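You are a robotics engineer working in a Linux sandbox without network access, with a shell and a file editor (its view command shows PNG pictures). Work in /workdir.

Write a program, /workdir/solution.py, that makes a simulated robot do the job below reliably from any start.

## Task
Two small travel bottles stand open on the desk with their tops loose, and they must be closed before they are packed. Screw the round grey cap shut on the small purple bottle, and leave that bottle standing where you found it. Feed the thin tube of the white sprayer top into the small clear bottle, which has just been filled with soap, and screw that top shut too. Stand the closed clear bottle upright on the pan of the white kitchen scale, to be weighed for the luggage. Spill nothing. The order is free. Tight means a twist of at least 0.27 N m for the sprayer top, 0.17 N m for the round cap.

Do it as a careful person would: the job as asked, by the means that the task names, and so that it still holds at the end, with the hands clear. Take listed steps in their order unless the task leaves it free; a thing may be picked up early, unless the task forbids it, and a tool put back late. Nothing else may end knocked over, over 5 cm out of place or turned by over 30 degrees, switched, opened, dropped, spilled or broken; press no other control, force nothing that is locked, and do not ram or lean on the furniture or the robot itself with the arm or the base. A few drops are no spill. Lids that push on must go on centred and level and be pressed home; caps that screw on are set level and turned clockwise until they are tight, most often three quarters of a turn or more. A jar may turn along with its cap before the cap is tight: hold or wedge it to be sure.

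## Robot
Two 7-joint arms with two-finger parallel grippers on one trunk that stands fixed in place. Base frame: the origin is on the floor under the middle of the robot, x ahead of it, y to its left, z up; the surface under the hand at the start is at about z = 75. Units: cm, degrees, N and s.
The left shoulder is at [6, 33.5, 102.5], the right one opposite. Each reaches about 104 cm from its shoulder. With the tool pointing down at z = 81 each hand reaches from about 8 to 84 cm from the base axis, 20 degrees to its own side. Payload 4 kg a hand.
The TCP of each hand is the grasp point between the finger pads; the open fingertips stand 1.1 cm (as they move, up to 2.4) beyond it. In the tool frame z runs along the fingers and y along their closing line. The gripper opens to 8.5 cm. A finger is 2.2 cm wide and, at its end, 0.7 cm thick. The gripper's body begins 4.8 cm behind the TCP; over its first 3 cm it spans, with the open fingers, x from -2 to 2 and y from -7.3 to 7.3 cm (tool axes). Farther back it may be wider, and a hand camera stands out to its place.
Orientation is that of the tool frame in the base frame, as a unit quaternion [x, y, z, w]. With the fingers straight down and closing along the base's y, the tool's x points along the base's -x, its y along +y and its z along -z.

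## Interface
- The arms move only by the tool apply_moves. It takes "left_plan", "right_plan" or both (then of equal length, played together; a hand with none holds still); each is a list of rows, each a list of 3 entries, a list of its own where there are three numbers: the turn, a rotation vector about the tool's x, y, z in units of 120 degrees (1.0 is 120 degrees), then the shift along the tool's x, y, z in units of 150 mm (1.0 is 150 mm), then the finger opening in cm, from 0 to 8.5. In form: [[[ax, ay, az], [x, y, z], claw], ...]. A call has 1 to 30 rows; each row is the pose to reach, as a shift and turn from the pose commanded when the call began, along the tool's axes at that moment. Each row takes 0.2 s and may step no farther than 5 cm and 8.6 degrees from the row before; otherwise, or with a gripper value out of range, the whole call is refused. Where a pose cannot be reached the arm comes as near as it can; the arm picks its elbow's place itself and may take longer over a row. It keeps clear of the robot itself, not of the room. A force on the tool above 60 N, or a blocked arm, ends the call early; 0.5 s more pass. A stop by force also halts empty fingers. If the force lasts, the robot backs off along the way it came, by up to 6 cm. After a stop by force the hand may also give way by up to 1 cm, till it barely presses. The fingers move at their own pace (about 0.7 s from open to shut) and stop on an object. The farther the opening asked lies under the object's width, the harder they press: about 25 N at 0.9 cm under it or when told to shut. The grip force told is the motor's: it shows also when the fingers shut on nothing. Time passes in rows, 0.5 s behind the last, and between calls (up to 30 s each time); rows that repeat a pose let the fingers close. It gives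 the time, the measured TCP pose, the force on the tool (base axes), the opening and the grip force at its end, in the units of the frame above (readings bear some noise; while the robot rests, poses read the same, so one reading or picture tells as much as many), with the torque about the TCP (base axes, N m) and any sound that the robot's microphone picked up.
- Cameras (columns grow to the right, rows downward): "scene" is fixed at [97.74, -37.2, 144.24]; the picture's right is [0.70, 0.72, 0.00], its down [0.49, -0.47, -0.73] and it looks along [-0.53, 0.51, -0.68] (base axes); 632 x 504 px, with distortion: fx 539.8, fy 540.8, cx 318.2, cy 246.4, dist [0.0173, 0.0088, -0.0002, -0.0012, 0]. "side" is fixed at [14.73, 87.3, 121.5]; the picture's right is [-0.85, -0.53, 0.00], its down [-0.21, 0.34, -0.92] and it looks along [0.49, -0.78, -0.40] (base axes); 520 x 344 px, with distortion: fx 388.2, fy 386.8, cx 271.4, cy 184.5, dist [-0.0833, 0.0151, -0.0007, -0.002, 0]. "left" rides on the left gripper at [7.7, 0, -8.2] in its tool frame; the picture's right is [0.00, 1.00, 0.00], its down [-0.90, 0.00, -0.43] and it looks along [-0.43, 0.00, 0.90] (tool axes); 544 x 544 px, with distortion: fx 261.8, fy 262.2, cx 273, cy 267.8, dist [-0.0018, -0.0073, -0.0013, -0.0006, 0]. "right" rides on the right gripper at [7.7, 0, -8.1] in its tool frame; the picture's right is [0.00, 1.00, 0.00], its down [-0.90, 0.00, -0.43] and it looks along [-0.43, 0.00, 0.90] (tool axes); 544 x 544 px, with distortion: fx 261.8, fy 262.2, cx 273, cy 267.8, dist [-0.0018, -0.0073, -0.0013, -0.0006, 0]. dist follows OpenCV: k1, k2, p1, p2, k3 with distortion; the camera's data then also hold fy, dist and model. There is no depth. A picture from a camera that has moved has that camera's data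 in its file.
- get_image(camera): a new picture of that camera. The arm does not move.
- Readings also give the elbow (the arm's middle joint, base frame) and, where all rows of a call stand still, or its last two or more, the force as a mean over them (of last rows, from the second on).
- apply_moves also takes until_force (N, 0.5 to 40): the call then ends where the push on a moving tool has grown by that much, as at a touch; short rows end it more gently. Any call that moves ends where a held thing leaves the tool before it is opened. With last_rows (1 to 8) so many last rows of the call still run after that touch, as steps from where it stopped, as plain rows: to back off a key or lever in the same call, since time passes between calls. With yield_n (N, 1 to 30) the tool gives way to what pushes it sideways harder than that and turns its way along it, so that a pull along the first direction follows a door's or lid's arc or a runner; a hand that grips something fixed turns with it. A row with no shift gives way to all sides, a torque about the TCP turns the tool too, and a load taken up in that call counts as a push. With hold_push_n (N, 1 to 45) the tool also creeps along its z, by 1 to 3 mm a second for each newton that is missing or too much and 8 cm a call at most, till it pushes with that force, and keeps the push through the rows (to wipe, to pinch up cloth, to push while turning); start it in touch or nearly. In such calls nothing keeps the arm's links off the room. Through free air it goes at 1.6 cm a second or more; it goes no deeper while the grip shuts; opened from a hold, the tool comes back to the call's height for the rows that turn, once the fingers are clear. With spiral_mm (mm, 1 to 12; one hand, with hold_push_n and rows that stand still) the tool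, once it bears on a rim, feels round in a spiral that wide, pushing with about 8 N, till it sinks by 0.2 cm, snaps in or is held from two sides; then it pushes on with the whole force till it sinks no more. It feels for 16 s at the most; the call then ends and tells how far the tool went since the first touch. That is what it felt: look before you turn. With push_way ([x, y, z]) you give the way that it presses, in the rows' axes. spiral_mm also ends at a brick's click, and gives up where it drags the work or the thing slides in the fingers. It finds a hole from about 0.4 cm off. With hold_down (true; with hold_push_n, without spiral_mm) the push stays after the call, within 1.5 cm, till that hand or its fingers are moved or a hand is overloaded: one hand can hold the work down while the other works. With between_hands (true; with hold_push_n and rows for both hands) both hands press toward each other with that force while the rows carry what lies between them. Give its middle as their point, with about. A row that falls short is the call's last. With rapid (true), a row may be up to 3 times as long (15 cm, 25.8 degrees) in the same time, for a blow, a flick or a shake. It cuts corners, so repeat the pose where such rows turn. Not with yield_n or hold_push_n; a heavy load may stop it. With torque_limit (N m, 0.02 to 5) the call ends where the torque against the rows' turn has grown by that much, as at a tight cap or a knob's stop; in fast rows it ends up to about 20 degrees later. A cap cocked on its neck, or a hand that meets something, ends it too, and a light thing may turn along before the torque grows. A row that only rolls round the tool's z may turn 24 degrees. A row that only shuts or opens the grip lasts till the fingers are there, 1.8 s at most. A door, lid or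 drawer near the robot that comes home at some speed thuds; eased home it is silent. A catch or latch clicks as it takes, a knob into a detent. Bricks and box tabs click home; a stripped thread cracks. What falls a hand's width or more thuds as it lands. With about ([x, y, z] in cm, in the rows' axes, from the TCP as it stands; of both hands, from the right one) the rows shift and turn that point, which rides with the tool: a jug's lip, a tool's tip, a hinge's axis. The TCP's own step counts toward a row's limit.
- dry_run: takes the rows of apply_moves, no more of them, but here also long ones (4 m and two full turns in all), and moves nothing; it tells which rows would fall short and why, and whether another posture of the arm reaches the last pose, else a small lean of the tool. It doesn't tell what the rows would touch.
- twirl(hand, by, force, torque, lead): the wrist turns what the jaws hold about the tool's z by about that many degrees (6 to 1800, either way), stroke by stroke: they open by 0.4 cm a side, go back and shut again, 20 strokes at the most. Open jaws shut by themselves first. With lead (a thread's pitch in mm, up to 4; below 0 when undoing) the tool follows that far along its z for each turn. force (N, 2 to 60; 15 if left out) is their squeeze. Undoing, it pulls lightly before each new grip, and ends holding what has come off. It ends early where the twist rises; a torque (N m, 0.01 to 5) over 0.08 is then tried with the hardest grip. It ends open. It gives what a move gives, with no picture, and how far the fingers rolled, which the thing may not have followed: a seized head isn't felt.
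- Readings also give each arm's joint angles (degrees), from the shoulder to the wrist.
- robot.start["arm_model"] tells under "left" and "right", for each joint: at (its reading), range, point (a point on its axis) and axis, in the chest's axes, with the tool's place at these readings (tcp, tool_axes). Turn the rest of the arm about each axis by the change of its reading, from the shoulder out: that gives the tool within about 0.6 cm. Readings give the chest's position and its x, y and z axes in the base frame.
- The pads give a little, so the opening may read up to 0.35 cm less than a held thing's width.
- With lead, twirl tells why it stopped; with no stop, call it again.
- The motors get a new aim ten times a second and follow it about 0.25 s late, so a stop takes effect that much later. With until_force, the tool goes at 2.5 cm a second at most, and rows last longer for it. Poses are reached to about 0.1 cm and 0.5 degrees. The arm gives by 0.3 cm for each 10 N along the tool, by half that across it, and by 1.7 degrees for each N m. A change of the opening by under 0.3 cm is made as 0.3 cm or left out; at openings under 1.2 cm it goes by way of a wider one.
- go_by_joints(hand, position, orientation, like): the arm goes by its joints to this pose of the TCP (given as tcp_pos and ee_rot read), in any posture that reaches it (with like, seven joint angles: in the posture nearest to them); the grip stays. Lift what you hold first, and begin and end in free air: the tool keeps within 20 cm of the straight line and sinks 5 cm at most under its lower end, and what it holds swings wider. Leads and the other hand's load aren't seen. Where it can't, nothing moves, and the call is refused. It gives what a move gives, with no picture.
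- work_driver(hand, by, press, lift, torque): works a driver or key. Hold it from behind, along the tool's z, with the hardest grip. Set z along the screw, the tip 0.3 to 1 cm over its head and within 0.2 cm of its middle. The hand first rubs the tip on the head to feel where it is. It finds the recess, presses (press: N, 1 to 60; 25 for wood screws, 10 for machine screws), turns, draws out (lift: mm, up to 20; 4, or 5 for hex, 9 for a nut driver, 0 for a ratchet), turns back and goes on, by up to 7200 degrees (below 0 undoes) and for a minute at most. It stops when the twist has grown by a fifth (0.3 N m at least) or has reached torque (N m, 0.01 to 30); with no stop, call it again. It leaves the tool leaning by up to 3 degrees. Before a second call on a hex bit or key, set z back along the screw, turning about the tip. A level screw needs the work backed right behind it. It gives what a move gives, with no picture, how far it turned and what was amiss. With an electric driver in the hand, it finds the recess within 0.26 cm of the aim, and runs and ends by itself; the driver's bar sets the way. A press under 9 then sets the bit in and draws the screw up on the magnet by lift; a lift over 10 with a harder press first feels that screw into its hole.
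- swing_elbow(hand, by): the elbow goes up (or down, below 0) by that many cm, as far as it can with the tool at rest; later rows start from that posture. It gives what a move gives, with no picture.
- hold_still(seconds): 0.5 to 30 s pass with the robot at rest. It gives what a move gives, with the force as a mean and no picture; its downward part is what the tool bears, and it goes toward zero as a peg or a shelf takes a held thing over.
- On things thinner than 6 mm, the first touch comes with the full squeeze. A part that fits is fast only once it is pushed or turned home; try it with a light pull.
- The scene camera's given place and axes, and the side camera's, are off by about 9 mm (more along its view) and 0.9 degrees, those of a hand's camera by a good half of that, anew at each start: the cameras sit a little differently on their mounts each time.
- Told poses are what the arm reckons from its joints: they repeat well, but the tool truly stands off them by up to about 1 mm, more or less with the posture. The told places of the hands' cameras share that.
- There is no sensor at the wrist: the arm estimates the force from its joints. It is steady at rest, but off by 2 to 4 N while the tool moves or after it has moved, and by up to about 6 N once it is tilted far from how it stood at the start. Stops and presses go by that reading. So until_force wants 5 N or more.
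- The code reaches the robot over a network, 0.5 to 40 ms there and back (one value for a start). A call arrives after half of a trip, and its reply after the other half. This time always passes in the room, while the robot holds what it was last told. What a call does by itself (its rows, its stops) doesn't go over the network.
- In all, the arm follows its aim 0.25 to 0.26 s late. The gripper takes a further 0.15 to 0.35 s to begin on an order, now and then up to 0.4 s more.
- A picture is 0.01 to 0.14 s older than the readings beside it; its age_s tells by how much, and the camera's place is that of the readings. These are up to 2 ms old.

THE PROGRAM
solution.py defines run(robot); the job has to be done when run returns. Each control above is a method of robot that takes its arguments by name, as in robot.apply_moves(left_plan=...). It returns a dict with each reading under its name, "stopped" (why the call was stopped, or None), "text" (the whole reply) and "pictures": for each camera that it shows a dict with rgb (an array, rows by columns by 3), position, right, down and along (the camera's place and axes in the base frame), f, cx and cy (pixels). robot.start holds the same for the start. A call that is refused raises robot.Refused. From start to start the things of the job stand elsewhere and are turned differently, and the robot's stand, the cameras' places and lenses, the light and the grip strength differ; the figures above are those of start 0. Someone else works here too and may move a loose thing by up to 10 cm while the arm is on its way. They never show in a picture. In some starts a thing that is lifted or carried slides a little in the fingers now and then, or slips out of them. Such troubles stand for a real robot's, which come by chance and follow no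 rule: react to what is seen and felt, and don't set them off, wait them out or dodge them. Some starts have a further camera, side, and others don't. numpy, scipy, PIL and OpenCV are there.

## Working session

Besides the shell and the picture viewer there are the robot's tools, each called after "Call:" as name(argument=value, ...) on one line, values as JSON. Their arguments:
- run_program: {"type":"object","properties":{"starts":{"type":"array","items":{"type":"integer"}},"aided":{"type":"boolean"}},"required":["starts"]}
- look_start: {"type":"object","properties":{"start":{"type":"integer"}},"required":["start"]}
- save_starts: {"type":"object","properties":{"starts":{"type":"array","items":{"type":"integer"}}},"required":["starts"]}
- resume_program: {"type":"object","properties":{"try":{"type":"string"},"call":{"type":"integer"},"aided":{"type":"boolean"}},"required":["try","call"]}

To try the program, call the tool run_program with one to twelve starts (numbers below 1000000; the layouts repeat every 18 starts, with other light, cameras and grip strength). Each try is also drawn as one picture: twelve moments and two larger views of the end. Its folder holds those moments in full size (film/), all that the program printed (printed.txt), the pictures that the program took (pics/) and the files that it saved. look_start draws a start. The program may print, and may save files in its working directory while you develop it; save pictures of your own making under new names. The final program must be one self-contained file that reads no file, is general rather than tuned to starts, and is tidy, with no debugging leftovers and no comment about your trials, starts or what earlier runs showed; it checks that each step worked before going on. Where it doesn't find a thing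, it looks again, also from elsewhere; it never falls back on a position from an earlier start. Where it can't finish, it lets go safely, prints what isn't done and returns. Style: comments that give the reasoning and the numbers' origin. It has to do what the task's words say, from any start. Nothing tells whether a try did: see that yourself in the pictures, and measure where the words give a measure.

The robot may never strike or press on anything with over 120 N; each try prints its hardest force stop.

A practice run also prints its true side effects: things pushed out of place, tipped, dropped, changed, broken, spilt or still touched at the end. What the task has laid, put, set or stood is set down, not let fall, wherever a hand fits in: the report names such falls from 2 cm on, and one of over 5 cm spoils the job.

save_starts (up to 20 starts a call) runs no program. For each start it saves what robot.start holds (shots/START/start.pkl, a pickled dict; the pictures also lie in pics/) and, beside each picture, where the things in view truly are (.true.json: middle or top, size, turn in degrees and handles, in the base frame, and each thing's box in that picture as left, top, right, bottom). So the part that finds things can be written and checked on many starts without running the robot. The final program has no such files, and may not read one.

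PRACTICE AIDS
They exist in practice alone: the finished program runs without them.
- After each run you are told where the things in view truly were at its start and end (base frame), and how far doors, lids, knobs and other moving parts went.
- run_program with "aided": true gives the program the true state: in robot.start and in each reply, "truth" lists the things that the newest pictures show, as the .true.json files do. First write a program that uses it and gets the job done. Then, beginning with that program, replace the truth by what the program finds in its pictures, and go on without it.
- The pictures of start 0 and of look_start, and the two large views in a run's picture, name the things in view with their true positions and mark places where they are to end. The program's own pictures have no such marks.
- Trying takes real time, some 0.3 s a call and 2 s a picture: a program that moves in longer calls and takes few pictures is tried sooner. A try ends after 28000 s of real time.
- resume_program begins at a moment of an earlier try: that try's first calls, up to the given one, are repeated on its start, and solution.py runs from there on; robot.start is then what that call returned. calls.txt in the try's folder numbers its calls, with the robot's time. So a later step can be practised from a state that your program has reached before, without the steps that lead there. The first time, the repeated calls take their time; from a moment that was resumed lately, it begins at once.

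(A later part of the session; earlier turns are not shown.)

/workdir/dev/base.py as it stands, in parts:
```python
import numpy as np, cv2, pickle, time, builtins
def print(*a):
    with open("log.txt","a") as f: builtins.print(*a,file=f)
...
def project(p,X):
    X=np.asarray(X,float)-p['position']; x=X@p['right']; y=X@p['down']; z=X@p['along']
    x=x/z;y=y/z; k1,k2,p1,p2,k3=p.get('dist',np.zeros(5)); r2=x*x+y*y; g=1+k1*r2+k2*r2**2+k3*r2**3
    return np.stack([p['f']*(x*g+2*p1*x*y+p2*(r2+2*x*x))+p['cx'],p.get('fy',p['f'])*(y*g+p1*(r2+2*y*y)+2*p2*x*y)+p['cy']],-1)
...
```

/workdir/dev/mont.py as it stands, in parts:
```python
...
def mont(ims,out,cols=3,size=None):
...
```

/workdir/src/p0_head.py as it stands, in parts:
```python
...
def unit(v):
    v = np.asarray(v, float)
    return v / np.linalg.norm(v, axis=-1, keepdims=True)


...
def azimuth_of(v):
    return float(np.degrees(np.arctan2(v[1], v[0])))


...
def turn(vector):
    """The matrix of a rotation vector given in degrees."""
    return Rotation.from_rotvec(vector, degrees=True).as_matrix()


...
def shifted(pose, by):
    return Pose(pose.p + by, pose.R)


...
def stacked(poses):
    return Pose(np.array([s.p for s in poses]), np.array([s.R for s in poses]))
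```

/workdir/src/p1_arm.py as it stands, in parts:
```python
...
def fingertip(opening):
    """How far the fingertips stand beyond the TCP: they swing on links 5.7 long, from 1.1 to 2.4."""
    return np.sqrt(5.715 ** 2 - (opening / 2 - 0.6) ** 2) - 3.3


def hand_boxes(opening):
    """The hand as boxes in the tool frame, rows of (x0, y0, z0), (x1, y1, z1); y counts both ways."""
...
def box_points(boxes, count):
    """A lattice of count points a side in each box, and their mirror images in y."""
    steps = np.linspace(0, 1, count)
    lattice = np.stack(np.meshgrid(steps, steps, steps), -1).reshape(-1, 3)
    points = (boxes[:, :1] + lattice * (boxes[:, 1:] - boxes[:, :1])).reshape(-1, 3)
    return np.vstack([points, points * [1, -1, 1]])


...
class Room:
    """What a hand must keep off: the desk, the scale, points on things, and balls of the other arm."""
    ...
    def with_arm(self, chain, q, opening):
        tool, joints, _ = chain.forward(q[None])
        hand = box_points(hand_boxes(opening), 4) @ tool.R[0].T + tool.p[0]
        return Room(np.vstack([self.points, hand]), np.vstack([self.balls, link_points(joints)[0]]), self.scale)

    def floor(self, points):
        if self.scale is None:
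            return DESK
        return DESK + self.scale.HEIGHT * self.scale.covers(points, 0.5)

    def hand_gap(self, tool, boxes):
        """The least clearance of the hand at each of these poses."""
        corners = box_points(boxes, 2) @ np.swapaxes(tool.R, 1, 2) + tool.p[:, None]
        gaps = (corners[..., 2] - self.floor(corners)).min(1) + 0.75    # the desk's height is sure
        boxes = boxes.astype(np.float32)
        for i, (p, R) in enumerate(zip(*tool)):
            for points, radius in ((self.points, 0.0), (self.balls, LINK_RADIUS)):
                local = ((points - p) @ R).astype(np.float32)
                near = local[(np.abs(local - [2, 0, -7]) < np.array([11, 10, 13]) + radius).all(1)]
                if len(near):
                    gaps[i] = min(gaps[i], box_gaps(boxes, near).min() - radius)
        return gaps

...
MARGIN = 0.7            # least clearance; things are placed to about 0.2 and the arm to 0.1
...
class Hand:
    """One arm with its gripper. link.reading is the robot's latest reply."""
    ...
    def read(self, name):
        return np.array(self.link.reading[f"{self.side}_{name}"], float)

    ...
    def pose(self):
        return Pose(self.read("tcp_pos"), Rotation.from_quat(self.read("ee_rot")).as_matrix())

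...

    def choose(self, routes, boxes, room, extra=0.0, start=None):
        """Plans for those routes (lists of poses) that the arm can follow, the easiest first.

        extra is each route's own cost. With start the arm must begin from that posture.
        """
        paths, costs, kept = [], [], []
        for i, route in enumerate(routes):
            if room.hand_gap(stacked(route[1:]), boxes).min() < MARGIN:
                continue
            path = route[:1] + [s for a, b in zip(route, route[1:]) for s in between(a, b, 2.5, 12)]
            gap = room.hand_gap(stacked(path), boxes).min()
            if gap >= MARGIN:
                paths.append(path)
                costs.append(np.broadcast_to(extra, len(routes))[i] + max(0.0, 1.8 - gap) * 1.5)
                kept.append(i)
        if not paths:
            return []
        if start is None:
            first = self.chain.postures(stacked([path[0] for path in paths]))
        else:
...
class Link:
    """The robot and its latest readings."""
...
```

```bash
cd /workdir/src && python - <<'E'
s=open('p1_arm.py').read()
s=s.replace('''        gaps = (corners[..., 2] - self.floor(corners)).min(1) + 0.75    # the desk's height is sure
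''','''        pads = np.arange(corners.shape[1]) % (8 * len(boxes)) < 8       # they may come 0.2 over the desk
        gaps = (corners[..., 2] - self.floor(corners) + 0.55 * pads).min(1)
''')
open('p1_arm.py','w').write(s)
E
cat > p2_things.py <<'E'
# ------------------------------------------------------------------------------------------------
# The things of the job
# ------------------------------------------------------------------------------------------------

def rings(radius, heights, count=10):
    angles = np.linspace(0, 2 * np.pi, count, endpoint=False)
    return np.array([(radius * np.cos(a), radius * np.sin(a), z) for z in heights for a in angles])


class Upright:
    """A round thing that stands on the desk. place is the middle of its foot, None while unknown."""

    def __init__(self, name, radius, height):
        self.name, self.radius, self.height = name, radius, height
        self.place = None

    def points(self):
        return self.place + rings(self.radius, np.linspace(0.5, self.height, int(self.height) + 1))


class Bottle(Upright):
    def __init__(self, name, radius, height, closed_height):
        super().__init__(name, radius, height)
        self.mouth, self.closed_height = height, closed_height
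        self.top = None             # the top that sits on its neck
        self.tight = False


class Sprayer:
    """place is the middle of its ribbed collar, axis the way from there along the tube."""

    name = "sprayer top"
    radius = 1.22       # of the collar
    TUBE = 6.8          # from the collar's middle to the tube's tip
    HOOD = 3.0          # and to the top of the hood

    def __init__(self):
        self.place = self.axis = None

    def points(self):
        across = unit(np.cross(self.axis, [0.01, 0.0, 1.0]))
        axes = np.array([across, np.cross(self.axis, across), self.axis])
        local = np.vstack([rings(self.radius, np.linspace(-self.HOOD, 0.7, 5)),
                           rings(0.3, np.linspace(1.5, self.TUBE, 7), 3)])
        return self.place + local @ axes


class Scale:
    """place is the middle of its foot, way the direction from its display to its far end."""

    name = "kitchen scale"
    LENGTH, WIDTH, HEIGHT = 22.0, 17.0, 1.8
    PAN = 1.8           # the pan's middle lies this far beyond the scale's; the keys are in front

    def __init__(self):
        self.place = self.way = None

    @property
    def axes(self):
        return np.column_stack([self.way, np.cross(UP, self.way), UP])

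    @property
    def pan(self):
        return self.place + self.PAN * self.way + self.HEIGHT * UP

    def covers(self, points, margin):
        local = np.abs((points - self.place) @ self.axes)
        return (local[..., 0] < self.LENGTH / 2 + margin) & (local[..., 1] < self.WIDTH / 2 + margin)

    def points(self):
        rim = [(a, b, 1) for t in np.linspace(-1, 1, 16) for s in (-1, 1) for a, b in ((s, t), (t, s))]
        return self.place + (np.array(rim) * [self.LENGTH / 2, self.WIDTH / 2, self.HEIGHT]) @ self.axes.T


E
cat > p4_plan.py <<'E'
# ------------------------------------------------------------------------------------------------
# Planning: which hand does what, and from which side
# ------------------------------------------------------------------------------------------------

OPEN_FOR = {"bottle": 6.6, "cap": 5.4, "sprayer": 4.6}     # 1.1 to 1.8 of play on each side
STROKE = 80.0           # of the wrist; a longer one would swing the knuckles into the holder's camera
CAP_GRIP = 1.3          # fingertips this far above the cap's rim stay clear of the holder's fingers
CAP_SEAT = 6.65         # height of the cap's rim when it has been set on the purple bottle
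COLLAR_SEAT = 7.9       # and of the collar's middle on the clear bottle

Station = namedtuple("Station", "cost holder worker hold")


def lifted(pose, boxes):
    """The pose raised till the whole hand is at SAFE_HEIGHT."""
    lowest = (box_points(boxes, 2) @ pose.R.T + pose.p)[:, 2].min()
    return shifted(pose, max(0.0, DESK + SAFE_HEIGHT - lowest) * UP)


def side_route(place, azimuth, pitch, height):
    """Down to a grasp on a bottle's side, with the bottle 1 cm beyond the TCP, mid pad."""
    R = aim(azimuth, pitch)
    grasp = Pose(place + height * UP - R[:, 2], R)
    return [lifted(shifted(grasp, -5.0 * R[:, 2]), hand_boxes(OPEN_FOR["bottle"])),
            shifted(grasp, -4.0 * R[:, 2] + 2.5 * UP), grasp]


def cap_route(cap, azimuth):
    grasp = Pose(cap.place + (CAP_GRIP + fingertip(2 * cap.radius)) * UP, aim(azimuth, 90))
    return [shifted(grasp, SAFE_HEIGHT * UP), shifted(grasp, 4.0 * UP), grasp]


def sprayer_route(sprayer, way, lean):
    """Down to the collar, leaning lean degrees toward the hood; way 1 has the camera over the tube."""
    R = aim(azimuth_of(way * sprayer.axis), 90 - way * lean)
    # The pads' lowest corner stops 0.25 over the desk; the collar then lies just inside their tips.
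    a, across = np.radians(lean), 0.4 * lean / 45
    depth = (sprayer.radius - 0.25 - (1.1 - abs(across)) * abs(np.sin(a))) / np.cos(a)
    grasp = Pose(sprayer.place - R @ [-way * across, 0, fingertip(2 * sprayer.radius) - depth], R)
    return [shifted(grasp, -5.0 * R[:, 2] + (SAFE_HEIGHT - 5.0 * np.cos(a) + 0.5) * UP),
            shifted(grasp, -3.0 * R[:, 2] + 1.5 * UP), grasp]


def sprayer_pose(collar, axis, place, azimuth):
    """The tool pose that puts a held sprayer (collar, axis in the tool frame) at place, tube down."""
    pitch = np.degrees(np.arctan2(axis[2], -axis[0])) % 360
    R = aim(azimuth if pitch <= 90 else azimuth + 180, pitch)
    R = turn(np.degrees(np.cross(R @ axis, -UP))) @ R       # takes out a small lean between the pads
    return Pose(place - R @ collar, R)


def feed_route(collar, axis, place, azimuth):
    """From over the bottle down to the seat, and away along the fingers' own line."""
    seat = sprayer_pose(collar, axis, place + COLLAR_SEAT * UP, azimuth)
    away = shifted(seat, -3.5 * seat.R[:, 2] + 1.0 * UP)
    return [shifted(seat, (SAFE_HEIGHT + Sprayer.TUBE - COLLAR_SEAT) * UP), seat,
            shifted(seat, 1.0 * UP), away, lifted(away, hand_boxes(4.0))]


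def screw_route(place, holder_azimuth):
    """From above down to the top and through one stroke, with the camera away from the holder."""
    first, last = (aim(holder_azimuth + s * STROKE / 2, 90) for s in (1, -1))
    return [Pose(place + 17.0 * UP, first), Pose(place + 9.3 * UP, first),
            Pose(place + 9.3 * UP, last), Pose(place + 17.0 * UP, last)]


class Planner:
    def __init__(self, hands, things, scale):
        self.hands, self.things, self.scale = hands, things, scale
        self.on_desk = []           # places where things have stood: the desk lies between them

    def other(self, hand):
        return self.hands[1 - self.hands.index(hand)]

    def room(self, skip=(), arm=None):
        """The known things but those in skip and those in a hand, and with arm that arm as it stands."""
        held = [hand.held for hand in self.hands]
        known = [t for t in self.things if t.place is not None and t not in skip and t not in held]
        room = Room(np.vstack([np.zeros((0, 3))] + [t.points() for t in known]),
                    scale=self.scale if self.scale in known else None)
        return room if arm is None else room.with_arm(arm.chain, arm.joints, arm.opening)

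    def inside(self, place):
        """How far a place lies inside the part of the desk that is known."""
        known = self.on_desk + [t.place for t in self.things if t.place is not None]
        if self.scale.place is not None:
            known = known + list(self.scale.points())
        hull = cv2.convexHull(np.array(known, np.float32)[:, :2].copy())
        return cv2.pointPolygonTest(hull, (float(place[0]), float(place[1])), True)

    def picks(self, hand, top, room):
        if isinstance(top, Sprayer):
            # A lean of 45 degrees leaves the hand a good slope both here and over the bottle.
            kinds = [(1, 45, 0.0), (1, 37, 0.6), (-1, 35, 2.0), (-1, 25, 2.0), (-1, 15, 2.5), (-1, 7, 3.5)]
            routes = [sprayer_route(top, way, lean) for way, lean, _ in kinds]
            return hand.choose(routes, hand_boxes(OPEN_FOR["sprayer"]), room, [cost for *_, cost in kinds])
        routes = [cap_route(top, azimuth) for azimuth in range(-180, 180, 30)]
        return hand.choose(routes, hand_boxes(OPEN_FOR["cap"]), room)

    def feeds(self, hand, collar, axis, place, holder_azimuth, room):
        """Ways to feed the tube in; at right angles to the holder the two cameras tell the most."""
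        angles = [sign * angle for sign in (1, -1) for angle in (90, 105, 120, 135, 150)]
        routes = [feed_route(collar, axis, place, holder_azimuth + angle) for angle in angles]
        return hand.choose(routes, hand_boxes(3.6), room, [(abs(a) - 90) / 40 for a in angles])

    def station(self, bottle, top, place, good_enough=3.0):
        """The easiest way to close the bottle at that place, or None."""
        own = bottle.points() - bottle.place + place
        others = self.room(skip=[bottle, top] if bottle.top else [bottle])
        room = Room(np.vstack([others.points, own]), scale=others.scale)
        emptied = self.room(skip=[bottle, top])
        # (pitch, height): the flatter the holder, the more room above; the plug under it needs 1.4.
        grips = [(22, 3.3, 0.0)] + ([] if isinstance(top, Sprayer) else [(20, 4.7, 2.0)])
        kinds = [(azimuth, *grip) for azimuth in range(-110, 111, 10) for grip in grips]
        routes = [side_route(place, *kind[:3]) for kind in kinds]
        best = None
        for holder in self.hands:
            worker = self.other(holder)
            if not bottle.top and not self.picks(worker, top, room):
                continue
            for hold in holder.choose(routes, hand_boxes(OPEN_FOR["bottle"]), room, [k[3] for k in kinds])[:12]:
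                if best and (hold.cost >= best.cost or best.cost < good_enough):
                    break
                arm = (holder.chain, hold.last, 2 * bottle.radius)
                cost = hold.cost + self.work(worker, bottle, top, place, kinds[hold.index][0],
                                             room.with_arm(*arm), emptied, emptied.with_arm(*arm))
                if cost < (best.cost if best else np.inf):
                    best = Station(cost, holder, worker, hold)
        return best

    def screws(self, hand, place, holder_azimuth, emptied, beside_holder):
        # How the two hands lie to each other is fixed and leaves room; only the arms need checking.
        room = Room(emptied.points, beside_holder.balls, emptied.scale)
        return hand.choose([screw_route(place, holder_azimuth)], hand_boxes(4.2), room)

    def work(self, hand, bottle, top, place, holder_azimuth, room, emptied, beside_holder):
        """What the second hand's part costs with the holder in place."""
        screws = self.screws(hand, place, holder_azimuth, emptied, beside_holder)
        if not screws or bottle.top:
            return screws[0].cost if screws else np.inf
        for pick in self.picks(hand, top, room):
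            if not isinstance(top, Sprayer):
                return screws[0].cost + pick.cost
            p, R = pick.route[-1]
            feeds = self.feeds(hand, (top.place - p) @ R, top.axis @ R, place, holder_azimuth, beside_holder)
            if feeds:
                return screws[0].cost + pick.cost + feeds[0].cost
        return np.inf

    def work_spots(self, bottle, top):
        """Free places of the desk where the bottle can be closed, the best first."""
        points = self.room(skip=[bottle]).points
        spots = []
        for x in range(44, 72, 4):
            for y in range(-32, 33, 4):
                spot = np.array([x, y, DESK])
                free = np.linalg.norm(points[:, :2] - spot[:2], axis=1).min()
                if free > 5.5 and self.inside(spot) > -1.0 and not self.scale.covers(spot, 4.0):
                    way = np.linalg.norm(spot - bottle.place)
                    spots.append((way / 15 + np.linalg.norm(spot[:2] - [56, 0]) / 12 - min(free, 12) / 4, x, y))
        found = []
        for rough, x, y in sorted(spots)[:24]:
            spot = np.array([x, y, DESK])
            station = self.station(bottle, top, spot, good_enough=5.0)
            if station:
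                found.append((station.cost + rough, x, y))
            if len(found) >= 5:
                break
        return [np.array([x, y, DESK]) for _, x, y in sorted(found)]

    def carries(self, hand, bottle, grasp, posture, goal, turns, room):
        """Ways to carry the bottle upright to goal: low, so that it stays standing if it slips."""
        start, points = bottle.place, room.points
        aside = np.cross(UP, unit(goal - start + 1e-6))
        on_scale = max(start[2], goal[2]) > DESK + 1
        heights = [2.8] if on_scale else [1.0, 2.8]
        for height in heights + [4.2, SAFE_HEIGHT]:
            routes, costs = [], []
            for part, offset in [(0.5, 0)] + [(t, s * d) for d in (6, 12, 19) for s in (1, -1) for t in (0.25, 0.5, 0.75)]:
                corners = np.array([start, start + part * (goal - start) + offset * aside, goal])
                corners[:, 2] = DESK + height
                line = np.vstack([np.linspace(a, b, 25) for a, b in zip(corners, corners[1:])])
                tall = points[points[:, 2] > DESK + height - 0.8]
                gaps = np.linalg.norm(line[:, None, :2] - tall[:, :2], axis=2).min(1, initial=99) - bottle.radius
                if gaps.min() < min(1.5, gaps[0] - 0.1, gaps[-1] - 0.1) or self.inside(corners[1]) < -3:
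                    continue
                for by in turns:
                    poses = [Pose(at + turn(t * by * UP) @ (grasp.p - start), turn(t * by * UP) @ grasp.R)
                             for at, t in zip([*corners, goal], (0, part, 1, 1))]
                    back = shifted(poses[-1], -4.0 * poses[-1].R[:, 2] + 2.5 * UP)
                    routes.append([grasp, *poses, back, lifted(back, hand_boxes(OPEN_FOR["bottle"]))])
                    costs.append(abs(offset) / 10 + abs(by) / 90 + height / 3)
                if len(routes) >= 5 * len(turns):
                    break
            plans = hand.choose(routes, hand_boxes(OPEN_FOR["bottle"]), room, costs, start=posture)
            if plans:
                return plans
        return []

    def removal(self, bottle, goal, turns):
        """The hand and the grasp that take the bottle to goal most easily, or None."""
        kinds = [(azimuth, pitch, cost) for azimuth in range(-75, 76, 15)
                 for pitch, cost in ((40, 0.0), (30, 0.3), (50, 0.5), (22, 1.0))]
        routes = [side_route(bottle.place, azimuth, pitch, 4.0) for azimuth, pitch, _ in kinds]
        # The clutter stands at the back of the desk, so a grasp from the front is the safest.
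        costs = [cost + (azimuth / 60) ** 2 for azimuth, _, cost in kinds]
        room, emptied = self.room(), self.room(skip=[bottle])
        grasps = [(plan.cost, i, plan.index, plan) for i, hand in enumerate(self.hands)
                  for plan in hand.choose(routes, hand_boxes(OPEN_FOR["bottle"]), room, costs)[:8]]
        best = None
        for cost, i, _, plan in sorted(grasps):
            if best and cost + 1.5 > best[0]:
                break
            carries = self.carries(self.hands[i], bottle, plan.route[-1], plan.last, goal, turns, emptied)
            if carries and (not best or cost + carries[0].cost < best[0]):
                best = (cost + carries[0].cost, self.hands[i], plan)
        return best and best[1:]


E
cd /workdir; cat > dev/tplan.py <<'E'
import pickle,numpy as np,time,json,sys
exec(''.join(open(f'src/{f}.py').read() for f in('p0_head','p1_arm','p2_things','p4_plan')))
TURNS=(0,-25,25,-50,50,-75,75)
def load(k):
    s=pickle.load(open(f'shots/{k}/start.pkl','rb'))
    j=json.load(open(f'shots/{k}/pics/000_scene.true.json')); j=j['things'] if isinstance(j,dict) else j
    T={t['name']:t for t in j}
    class R: start=s
    link=Link(R); hands=[Hand(link,h) for h in('left','right')]
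    pu=Bottle('purple',1.6,7.5,9.5); cl=Bottle('clear',1.45,7.8,11); cap=Upright('cap',1.55,3.1); sp=Sprayer(); sc=Scale()
    for t,n in((pu,'cooling lotion bottle'),(cl,'travel spray bottle'),(cap,'round cap')): t.place=np.r_[T[n]['centre'][:2],75.]
    b=T['sprayer button']; sp.axis=unit(b['axis']); sp.place=np.array(T['clear sprayer hood']['centre'])+1.75*sp.axis; sp.place[2]=76.22
    sc.way=np.array([1.,0,0]); sc.place=np.array(T['kitchen scale pan']['top'])-[1.8,0,1.8]
    return Planner(hands,[pu,cl,cap,sp,sc],sc),pu,cl,cap,sp,sc
def desc(st):
    if not st: return None
    R=st.hold.route[-1].R
    return '%.1f %s az%.0f p%.0f'%(st.cost,st.holder.side,azimuth_of(R[:,2]),-np.degrees(np.arcsin(R[2,2])))
if __name__=='__main__':
  for k in map(int,sys.argv[1:]):
    P,pu,cl,cap,sp,sc=load(k); t=time.time()
    st=P.station(pu,cap,pu.place); out=[k,'purple',desc(st),'%.1fs'%(time.time()-t)]; t=time.time()
    P.on_desk+=[cap.place,cl.place]; cap.place=None; pu.height=9.5
    st=P.station(cl,sp,cl.place); out+=['| clear',desc(st)]
    if not st or st.cost>8:
        spots=P.work_spots(cl,sp); out+=[len(spots),'%.1fs'%(time.time()-t)]; t=time.time()
        for spot in spots:
            r=P.removal(cl,spot,TURNS)
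            if r:
                R=r[1].route[-1].R
                out+=[spot[:2],r[0].side,'az%.0f p%.0f'%(azimuth_of(R[:,2]),-np.degrees(np.arcsin(R[2,2])))]; cl.place=spot; break
        out+=['%.1fs'%(time.time()-t)]; t=time.time()
        st=P.station(cl,sp,cl.place); out+=[desc(st)]
    if st:
        sp.place=None; cl.height=11
        c=P.carries(st.holder,cl,st.hold.route[-1],st.hold.last,sc.pan,TURNS,P.room(skip=[cl]))
        out+=['| scale',c and '%.1f h%.1f'%(c[0].cost,c[0].route[1].p[2]-c[0].route[0].p[2]),'%.1fs'%(time.time()-t)]
    print(*out,flush=True)
E
python dev/tplan.py 0 1 2 14
```

```text
0 purple 3.3 right az0 p22 1.1s | clear None 0 40.5s 0.0s None
1 purple 3.5 right az-20 p22 1.1s | clear None 0 18.4s 0.0s None
2 purple 3.2 left az50 p22 1.5s | clear None 0 8.7s 0.0s None
14 purple 4.8 left az-70 p22 1.0s | clear None 0 0.1s 0.0s None
```

```bash
cd /workdir; cat > /tmp/t.py <<'E'
import sys; sys.argv=['x']
exec(open('dev/tplan.py').read())
P,pu,cl,cap,sp,sc=load(0); cap.place=None
L,Rr=P.hands
place=np.array([58,-18,75.]); cl.place=place
room=P.room(); em=P.room(skip=[cl,sp])
for h in P.hands: print([(p.index,round(p.cost,1),np.round(p.last)) for p in P.picks(h,sp,room)])
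hold=L.choose([side_route(place,-60,22,3.3)],hand_boxes(6.6),room)[0]; print(hold.cost,hold.last)
bh=em.with_arm(L.chain,hold.last,2.9)
print('screw',[p.cost for p in P.screws(Rr,place,-60,em,bh)])
for way,lean in((1,45),(1,37),(-1,35),(-1,15)):
  p,R=sprayer_route(sp,way,lean)[-1]; c,a=(sp.place-p)@R,sp.axis@R; print(way,lean,c.round(2),a.round(2))
  for d in(90,105,120,135,150,180):
    r=feed_route(c,a,place,-60+d); print(d,bh.hand_gap(stacked(r),hand_boxes(3.6)).round(2), [round(x.cost,1) for x in Rr.choose([r],hand_boxes(3.6),em)])
E
python /tmp/t.py
```

```text
[(3, np.float64(4.9), array([38., 73., -7., 35., 32., 78., 76.])), (1, np.float64(5.2), array([  43.,   77.,   -7.,   31., -136.,  -83.,   70.])), (4, np.float64(5.3), array([33., 71., -7., 36., 23., 75., 82.])), (2, np.float64(5.6), array([42., 76., -6., 32., 41., 82., 71.])), (5, np.float64(6.6), array([29., 70., -9., 35., 16., 75., 88.]))]
[(0, np.float64(2.4), array([  9.,  56., -10.,  94.,  79., -21., -41.])), (1, np.float64(2.8), array([  5.,  56., -21.,  88., -35.,  11.,  76.])), (3, np.float64(4.5), array([  23.,   55.,    3.,   77.,  -33.,   31., -120.])), (2, np.float64(4.6), array([ 15.,  54.,  -5.,  87., -57.,  20., -90.])), (4, np.float64(5.3), array([  27.,   58.,    7.,   65.,  -19.,   46., -136.])), (5, np.float64(6.6), array([  29.,   63.,    9.,   52.,  -13.,   60., -144.]))]
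1.3170491547298222 [ 33.28272439  64.09597499  -1.18755161 102.70315952  29.08805248
 -55.79809723  -5.85535473]
screw [np.float64(0.8826433279757114)]
1 45 [-0.4  -0.    1.71] [ 0.79 -0.    0.62]
90 [3.06 0.56 1.33 2.8  2.06] [np.float64(5.5)]
105 [3.21 0.18 1.03 3.23 2.84] [np.float64(1.2)]
120 [3.48 0.3  1.05 3.55 3.66] [np.float64(1.0)]
135 [3.94 0.51 1.28 3.94 4.48] [np.float64(0.8)]
150 [17.61  0.52  1.47  7.02  5.26] [np.float64(1.0)]
180 [17.61  1.55  2.17  8.   13.  ] [np.float64(1.3)]
1 37 [-0.33  0.    1.75] [ 0.87 -0.    0.5 ]
90 [3.09 0.28 1.05 2.45 2.45] []
105 [3.19 0.28 1.15 2.86 3.33] [np.float64(1.6)]
120 [3.41 0.18 1.02 3.24 4.15] [np.float64(0.9)]
135 [ 3.81  0.47  1.25  3.62 13.  ] [np.float64(0.9)]
150 [15.75  0.48  1.47  4.22 13.  ] [np.float64(0.9)]
180 [15.75  1.45  2.03  6.61 13.  ] [np.float64(2.0)]
-1 35 [ 0.31 -0.    1.75] [-0.88 -0.    0.47]
90 [3.1  0.2  0.93 2.36 2.4 ] []
105 [3.18 0.3  1.18 2.77 3.2 ] [np.float64(1.6)]
120 [3.4  0.15 1.02 3.16 4.06] [np.float64(0.9)]
135 [3.78 0.48 1.25 3.53 4.9 ] [np.float64(0.6)]
150 [18.85  0.48  1.48  4.14 13.53] [np.float64(0.6)]
180 [18.85  1.41  2.    8.45 13.53] [np.float64(1.1)]
-1 15 [ 0.13 -0.    1.64] [-0.99 -0.    0.14]
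90 [2.58 0.   0.   0.42 2.55] []
105 [3.22 0.   0.34 1.8  3.57] [np.float64(2.0)]
120 [3.31 0.26 0.93 2.22 9.64] [np.float64(0.8)]
135 [ 3.52  0.25  1.21  2.61 10.52] [np.float64(0.8)]
150 [ 3.9   0.69  1.39  3.29 13.  ] [np.float64(0.7)]
180 [15.48  0.95  1.8   4.47 13.  ] []
```

```bash
cd /workdir/src && python - <<'E'
s=open('p1_arm.py').read()
s=s.replace("def choose(self, routes, boxes, room, extra=0.0, start=None):","def choose(self, routes, boxes, room, extra=0.0, start=None, margin=MARGIN):")
s=s.replace("boxes).min() < MARGIN:","boxes).min() < margin:").replace("if gap >= MARGIN:","if gap >= margin:")
open('p1_arm.py','w').write(s)
s=open('p4_plan.py').read()
s=s.replace("COLLAR_SEAT = 7.9 ","COLLAR_SEAT = 8.1 ")
s=s.replace("(22, 3.3, 0.0)","(22, 3.1, 0.0)").replace("needs 1.4","needs 1.2")
s=s.replace("[(abs(a) - 90) / 40 for a in angles])","[(abs(a) - 90) / 60 for a in angles], margin=0.45)")
s=s.replace('''            if not bottle.top and not self.picks(worker, top, room):
''','''            upright = [screw_route(place, azimuth) for azimuth in (-60, 60)]
            if not worker.choose(upright, hand_boxes(4.2), Room([])):
                continue
            if not bottle.top and not self.picks(worker, top, room):
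''')
open('p4_plan.py','w').write(s)
E
cd ..; python dev/tplan.py 0 1 2 3 4 5 6 7 8 > /tmp/a.txt & python dev/tplan.py 9 10 11 12 13 14 15 16 17 > /tmp/b.txt; wait; cat /tmp/a.txt /tmp/b.txt
```

```text
0 purple 3.6 right az0 p22 0.8s | clear None 5 17.2s [52. -8.] right az0 p40 0.3s 7.3 left az40 p22 | scale 3.5 h2.8 3.7s
1 purple 3.8 right az-20 p22 0.9s | clear None 5 10.6s [56.  0.] right az0 p30 0.4s 7.4 left az10 p22 | scale 2.8 h2.8 2.4s
2 purple 3.5 left az50 p22 2.2s | clear None 5 11.0s [56. -8.] left az0 p40 0.3s 8.1 left az-10 p22 | scale 3.8 h2.8 2.7s
3 purple 3.9 left az10 p22 2.3s | clear None 3 1.8s [ 56. -16.] left az15 p40 1.7s 7.3 left az30 p22 | scale 6.2 h13.0 0.9s
4 purple 3.7 left az-20 p22 2.3s | clear None 5 4.8s [ 48. -20.] left az-15 p40 2.2s 7.9 left az-50 p22 | scale 2.8 h2.8 1.1s
5 purple 3.3 left az-80 p22 2.3s | clear None 5 3.8s [ 56. -16.] right az30 p40 0.4s 8.1 left az-50 p22 | scale 3.2 h2.8 0.4s
6 purple 4.2 right az-20 p22 1.0s | clear None 5 11.0s [56. -8.] left az0 p40 0.3s 6.9 left az40 p22 | scale 2.6 h2.8 2.0s
7 purple 3.6 left az50 p22 2.1s | clear None 5 16.2s [56.  0.] left az0 p40 0.3s 7.6 left az10 p22 | scale 3.9 h2.8 3.4s
8 purple 3.7 left az60 p22 2.1s | clear None 5 13.8s [60.  0.] left az15 p40 0.5s 7.4 left az10 p22 | scale 4.6 h2.8 2.3s
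9 purple 3.9 left az20 p22 1.6s | clear None 5 7.9s [56. -8.] left az0 p30 1.2s 6.9 left az40 p22 | scale 2.6 h2.8 1.5s
10 purple 4.0 left az-10 p22 0.6s | clear None 5 6.7s [52. -8.] left az0 p40 0.3s 7.2 left az40 p22 | scale 2.6 h2.8 1.5s
11 purple 3.2 left az-10 p22 0.9s | clear None 0 1.1s 0.0s None
12 purple 3.6 left az30 p22 1.6s | clear None 5 15.4s [52.  4.] left az0 p40 1.1s 7.6 left az20 p22 | scale 3.6 h2.8 2.8s
13 purple 5.2 right az0 p20 0.9s | clear None 5 12.7s [56.  0.] left az0 p40 0.3s 7.3 left az10 p22 | scale 3.5 h2.8 2.5s
14 purple 4.9 left az-70 p22 0.8s | clear None 0 1.2s 0.0s None
15 purple 5.7 right az10 p20 0.6s | clear None 5 9.6s [56. -8.] left az0 p30 0.5s 6.9 left az40 p22 | scale 3.1 h2.8 1.7s
16 purple 3.9 right az0 p22 1.8s | clear None 5 12.2s [56.  0.] left az0 p40 0.3s 7.6 left az10 p22 | scale 3.0 h2.8 2.3s
17 purple 3.8 right az-10 p22 1.8s | clear None 5 10.6s [56.  0.] right az0 p40 1.5s 7.5 left az10 p22 | scale 3.0 h2.8 2.4s
```

```bash
cd /workdir; cat > /tmp/t.py <<'E'
import pickle,cv2,numpy as np,sys
sys.path.insert(0,'dev'); from mont import mont
exec(open('dev/base.py').read().replace('def print','def _p'))
ims=[]
for k in (11,14):
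  for n in('mid_right','far_right','far_left'):
    d=pickle.load(open(f'runs/013_start{k}/v_{n}.pkl','rb')); p=d['pic']
    u,v=project(p,{11:[73,0,76],14:[66,-19,76]}[k]).astype(int)
    im=cv2.copyMakeBorder(p['rgb'][:,:,::-1],100,100,100,100,0)
    u=np.clip(u,0,544);v=np.clip(v,0,544)
    ims.append(cv2.resize(im[v+10:v+190,u+10:u+190],(450,450),interpolation=cv2.INTER_CUBIC))
mont(ims,'/tmp/a.png',3)
E
python /tmp/t.py
```

```text
(no output)
```

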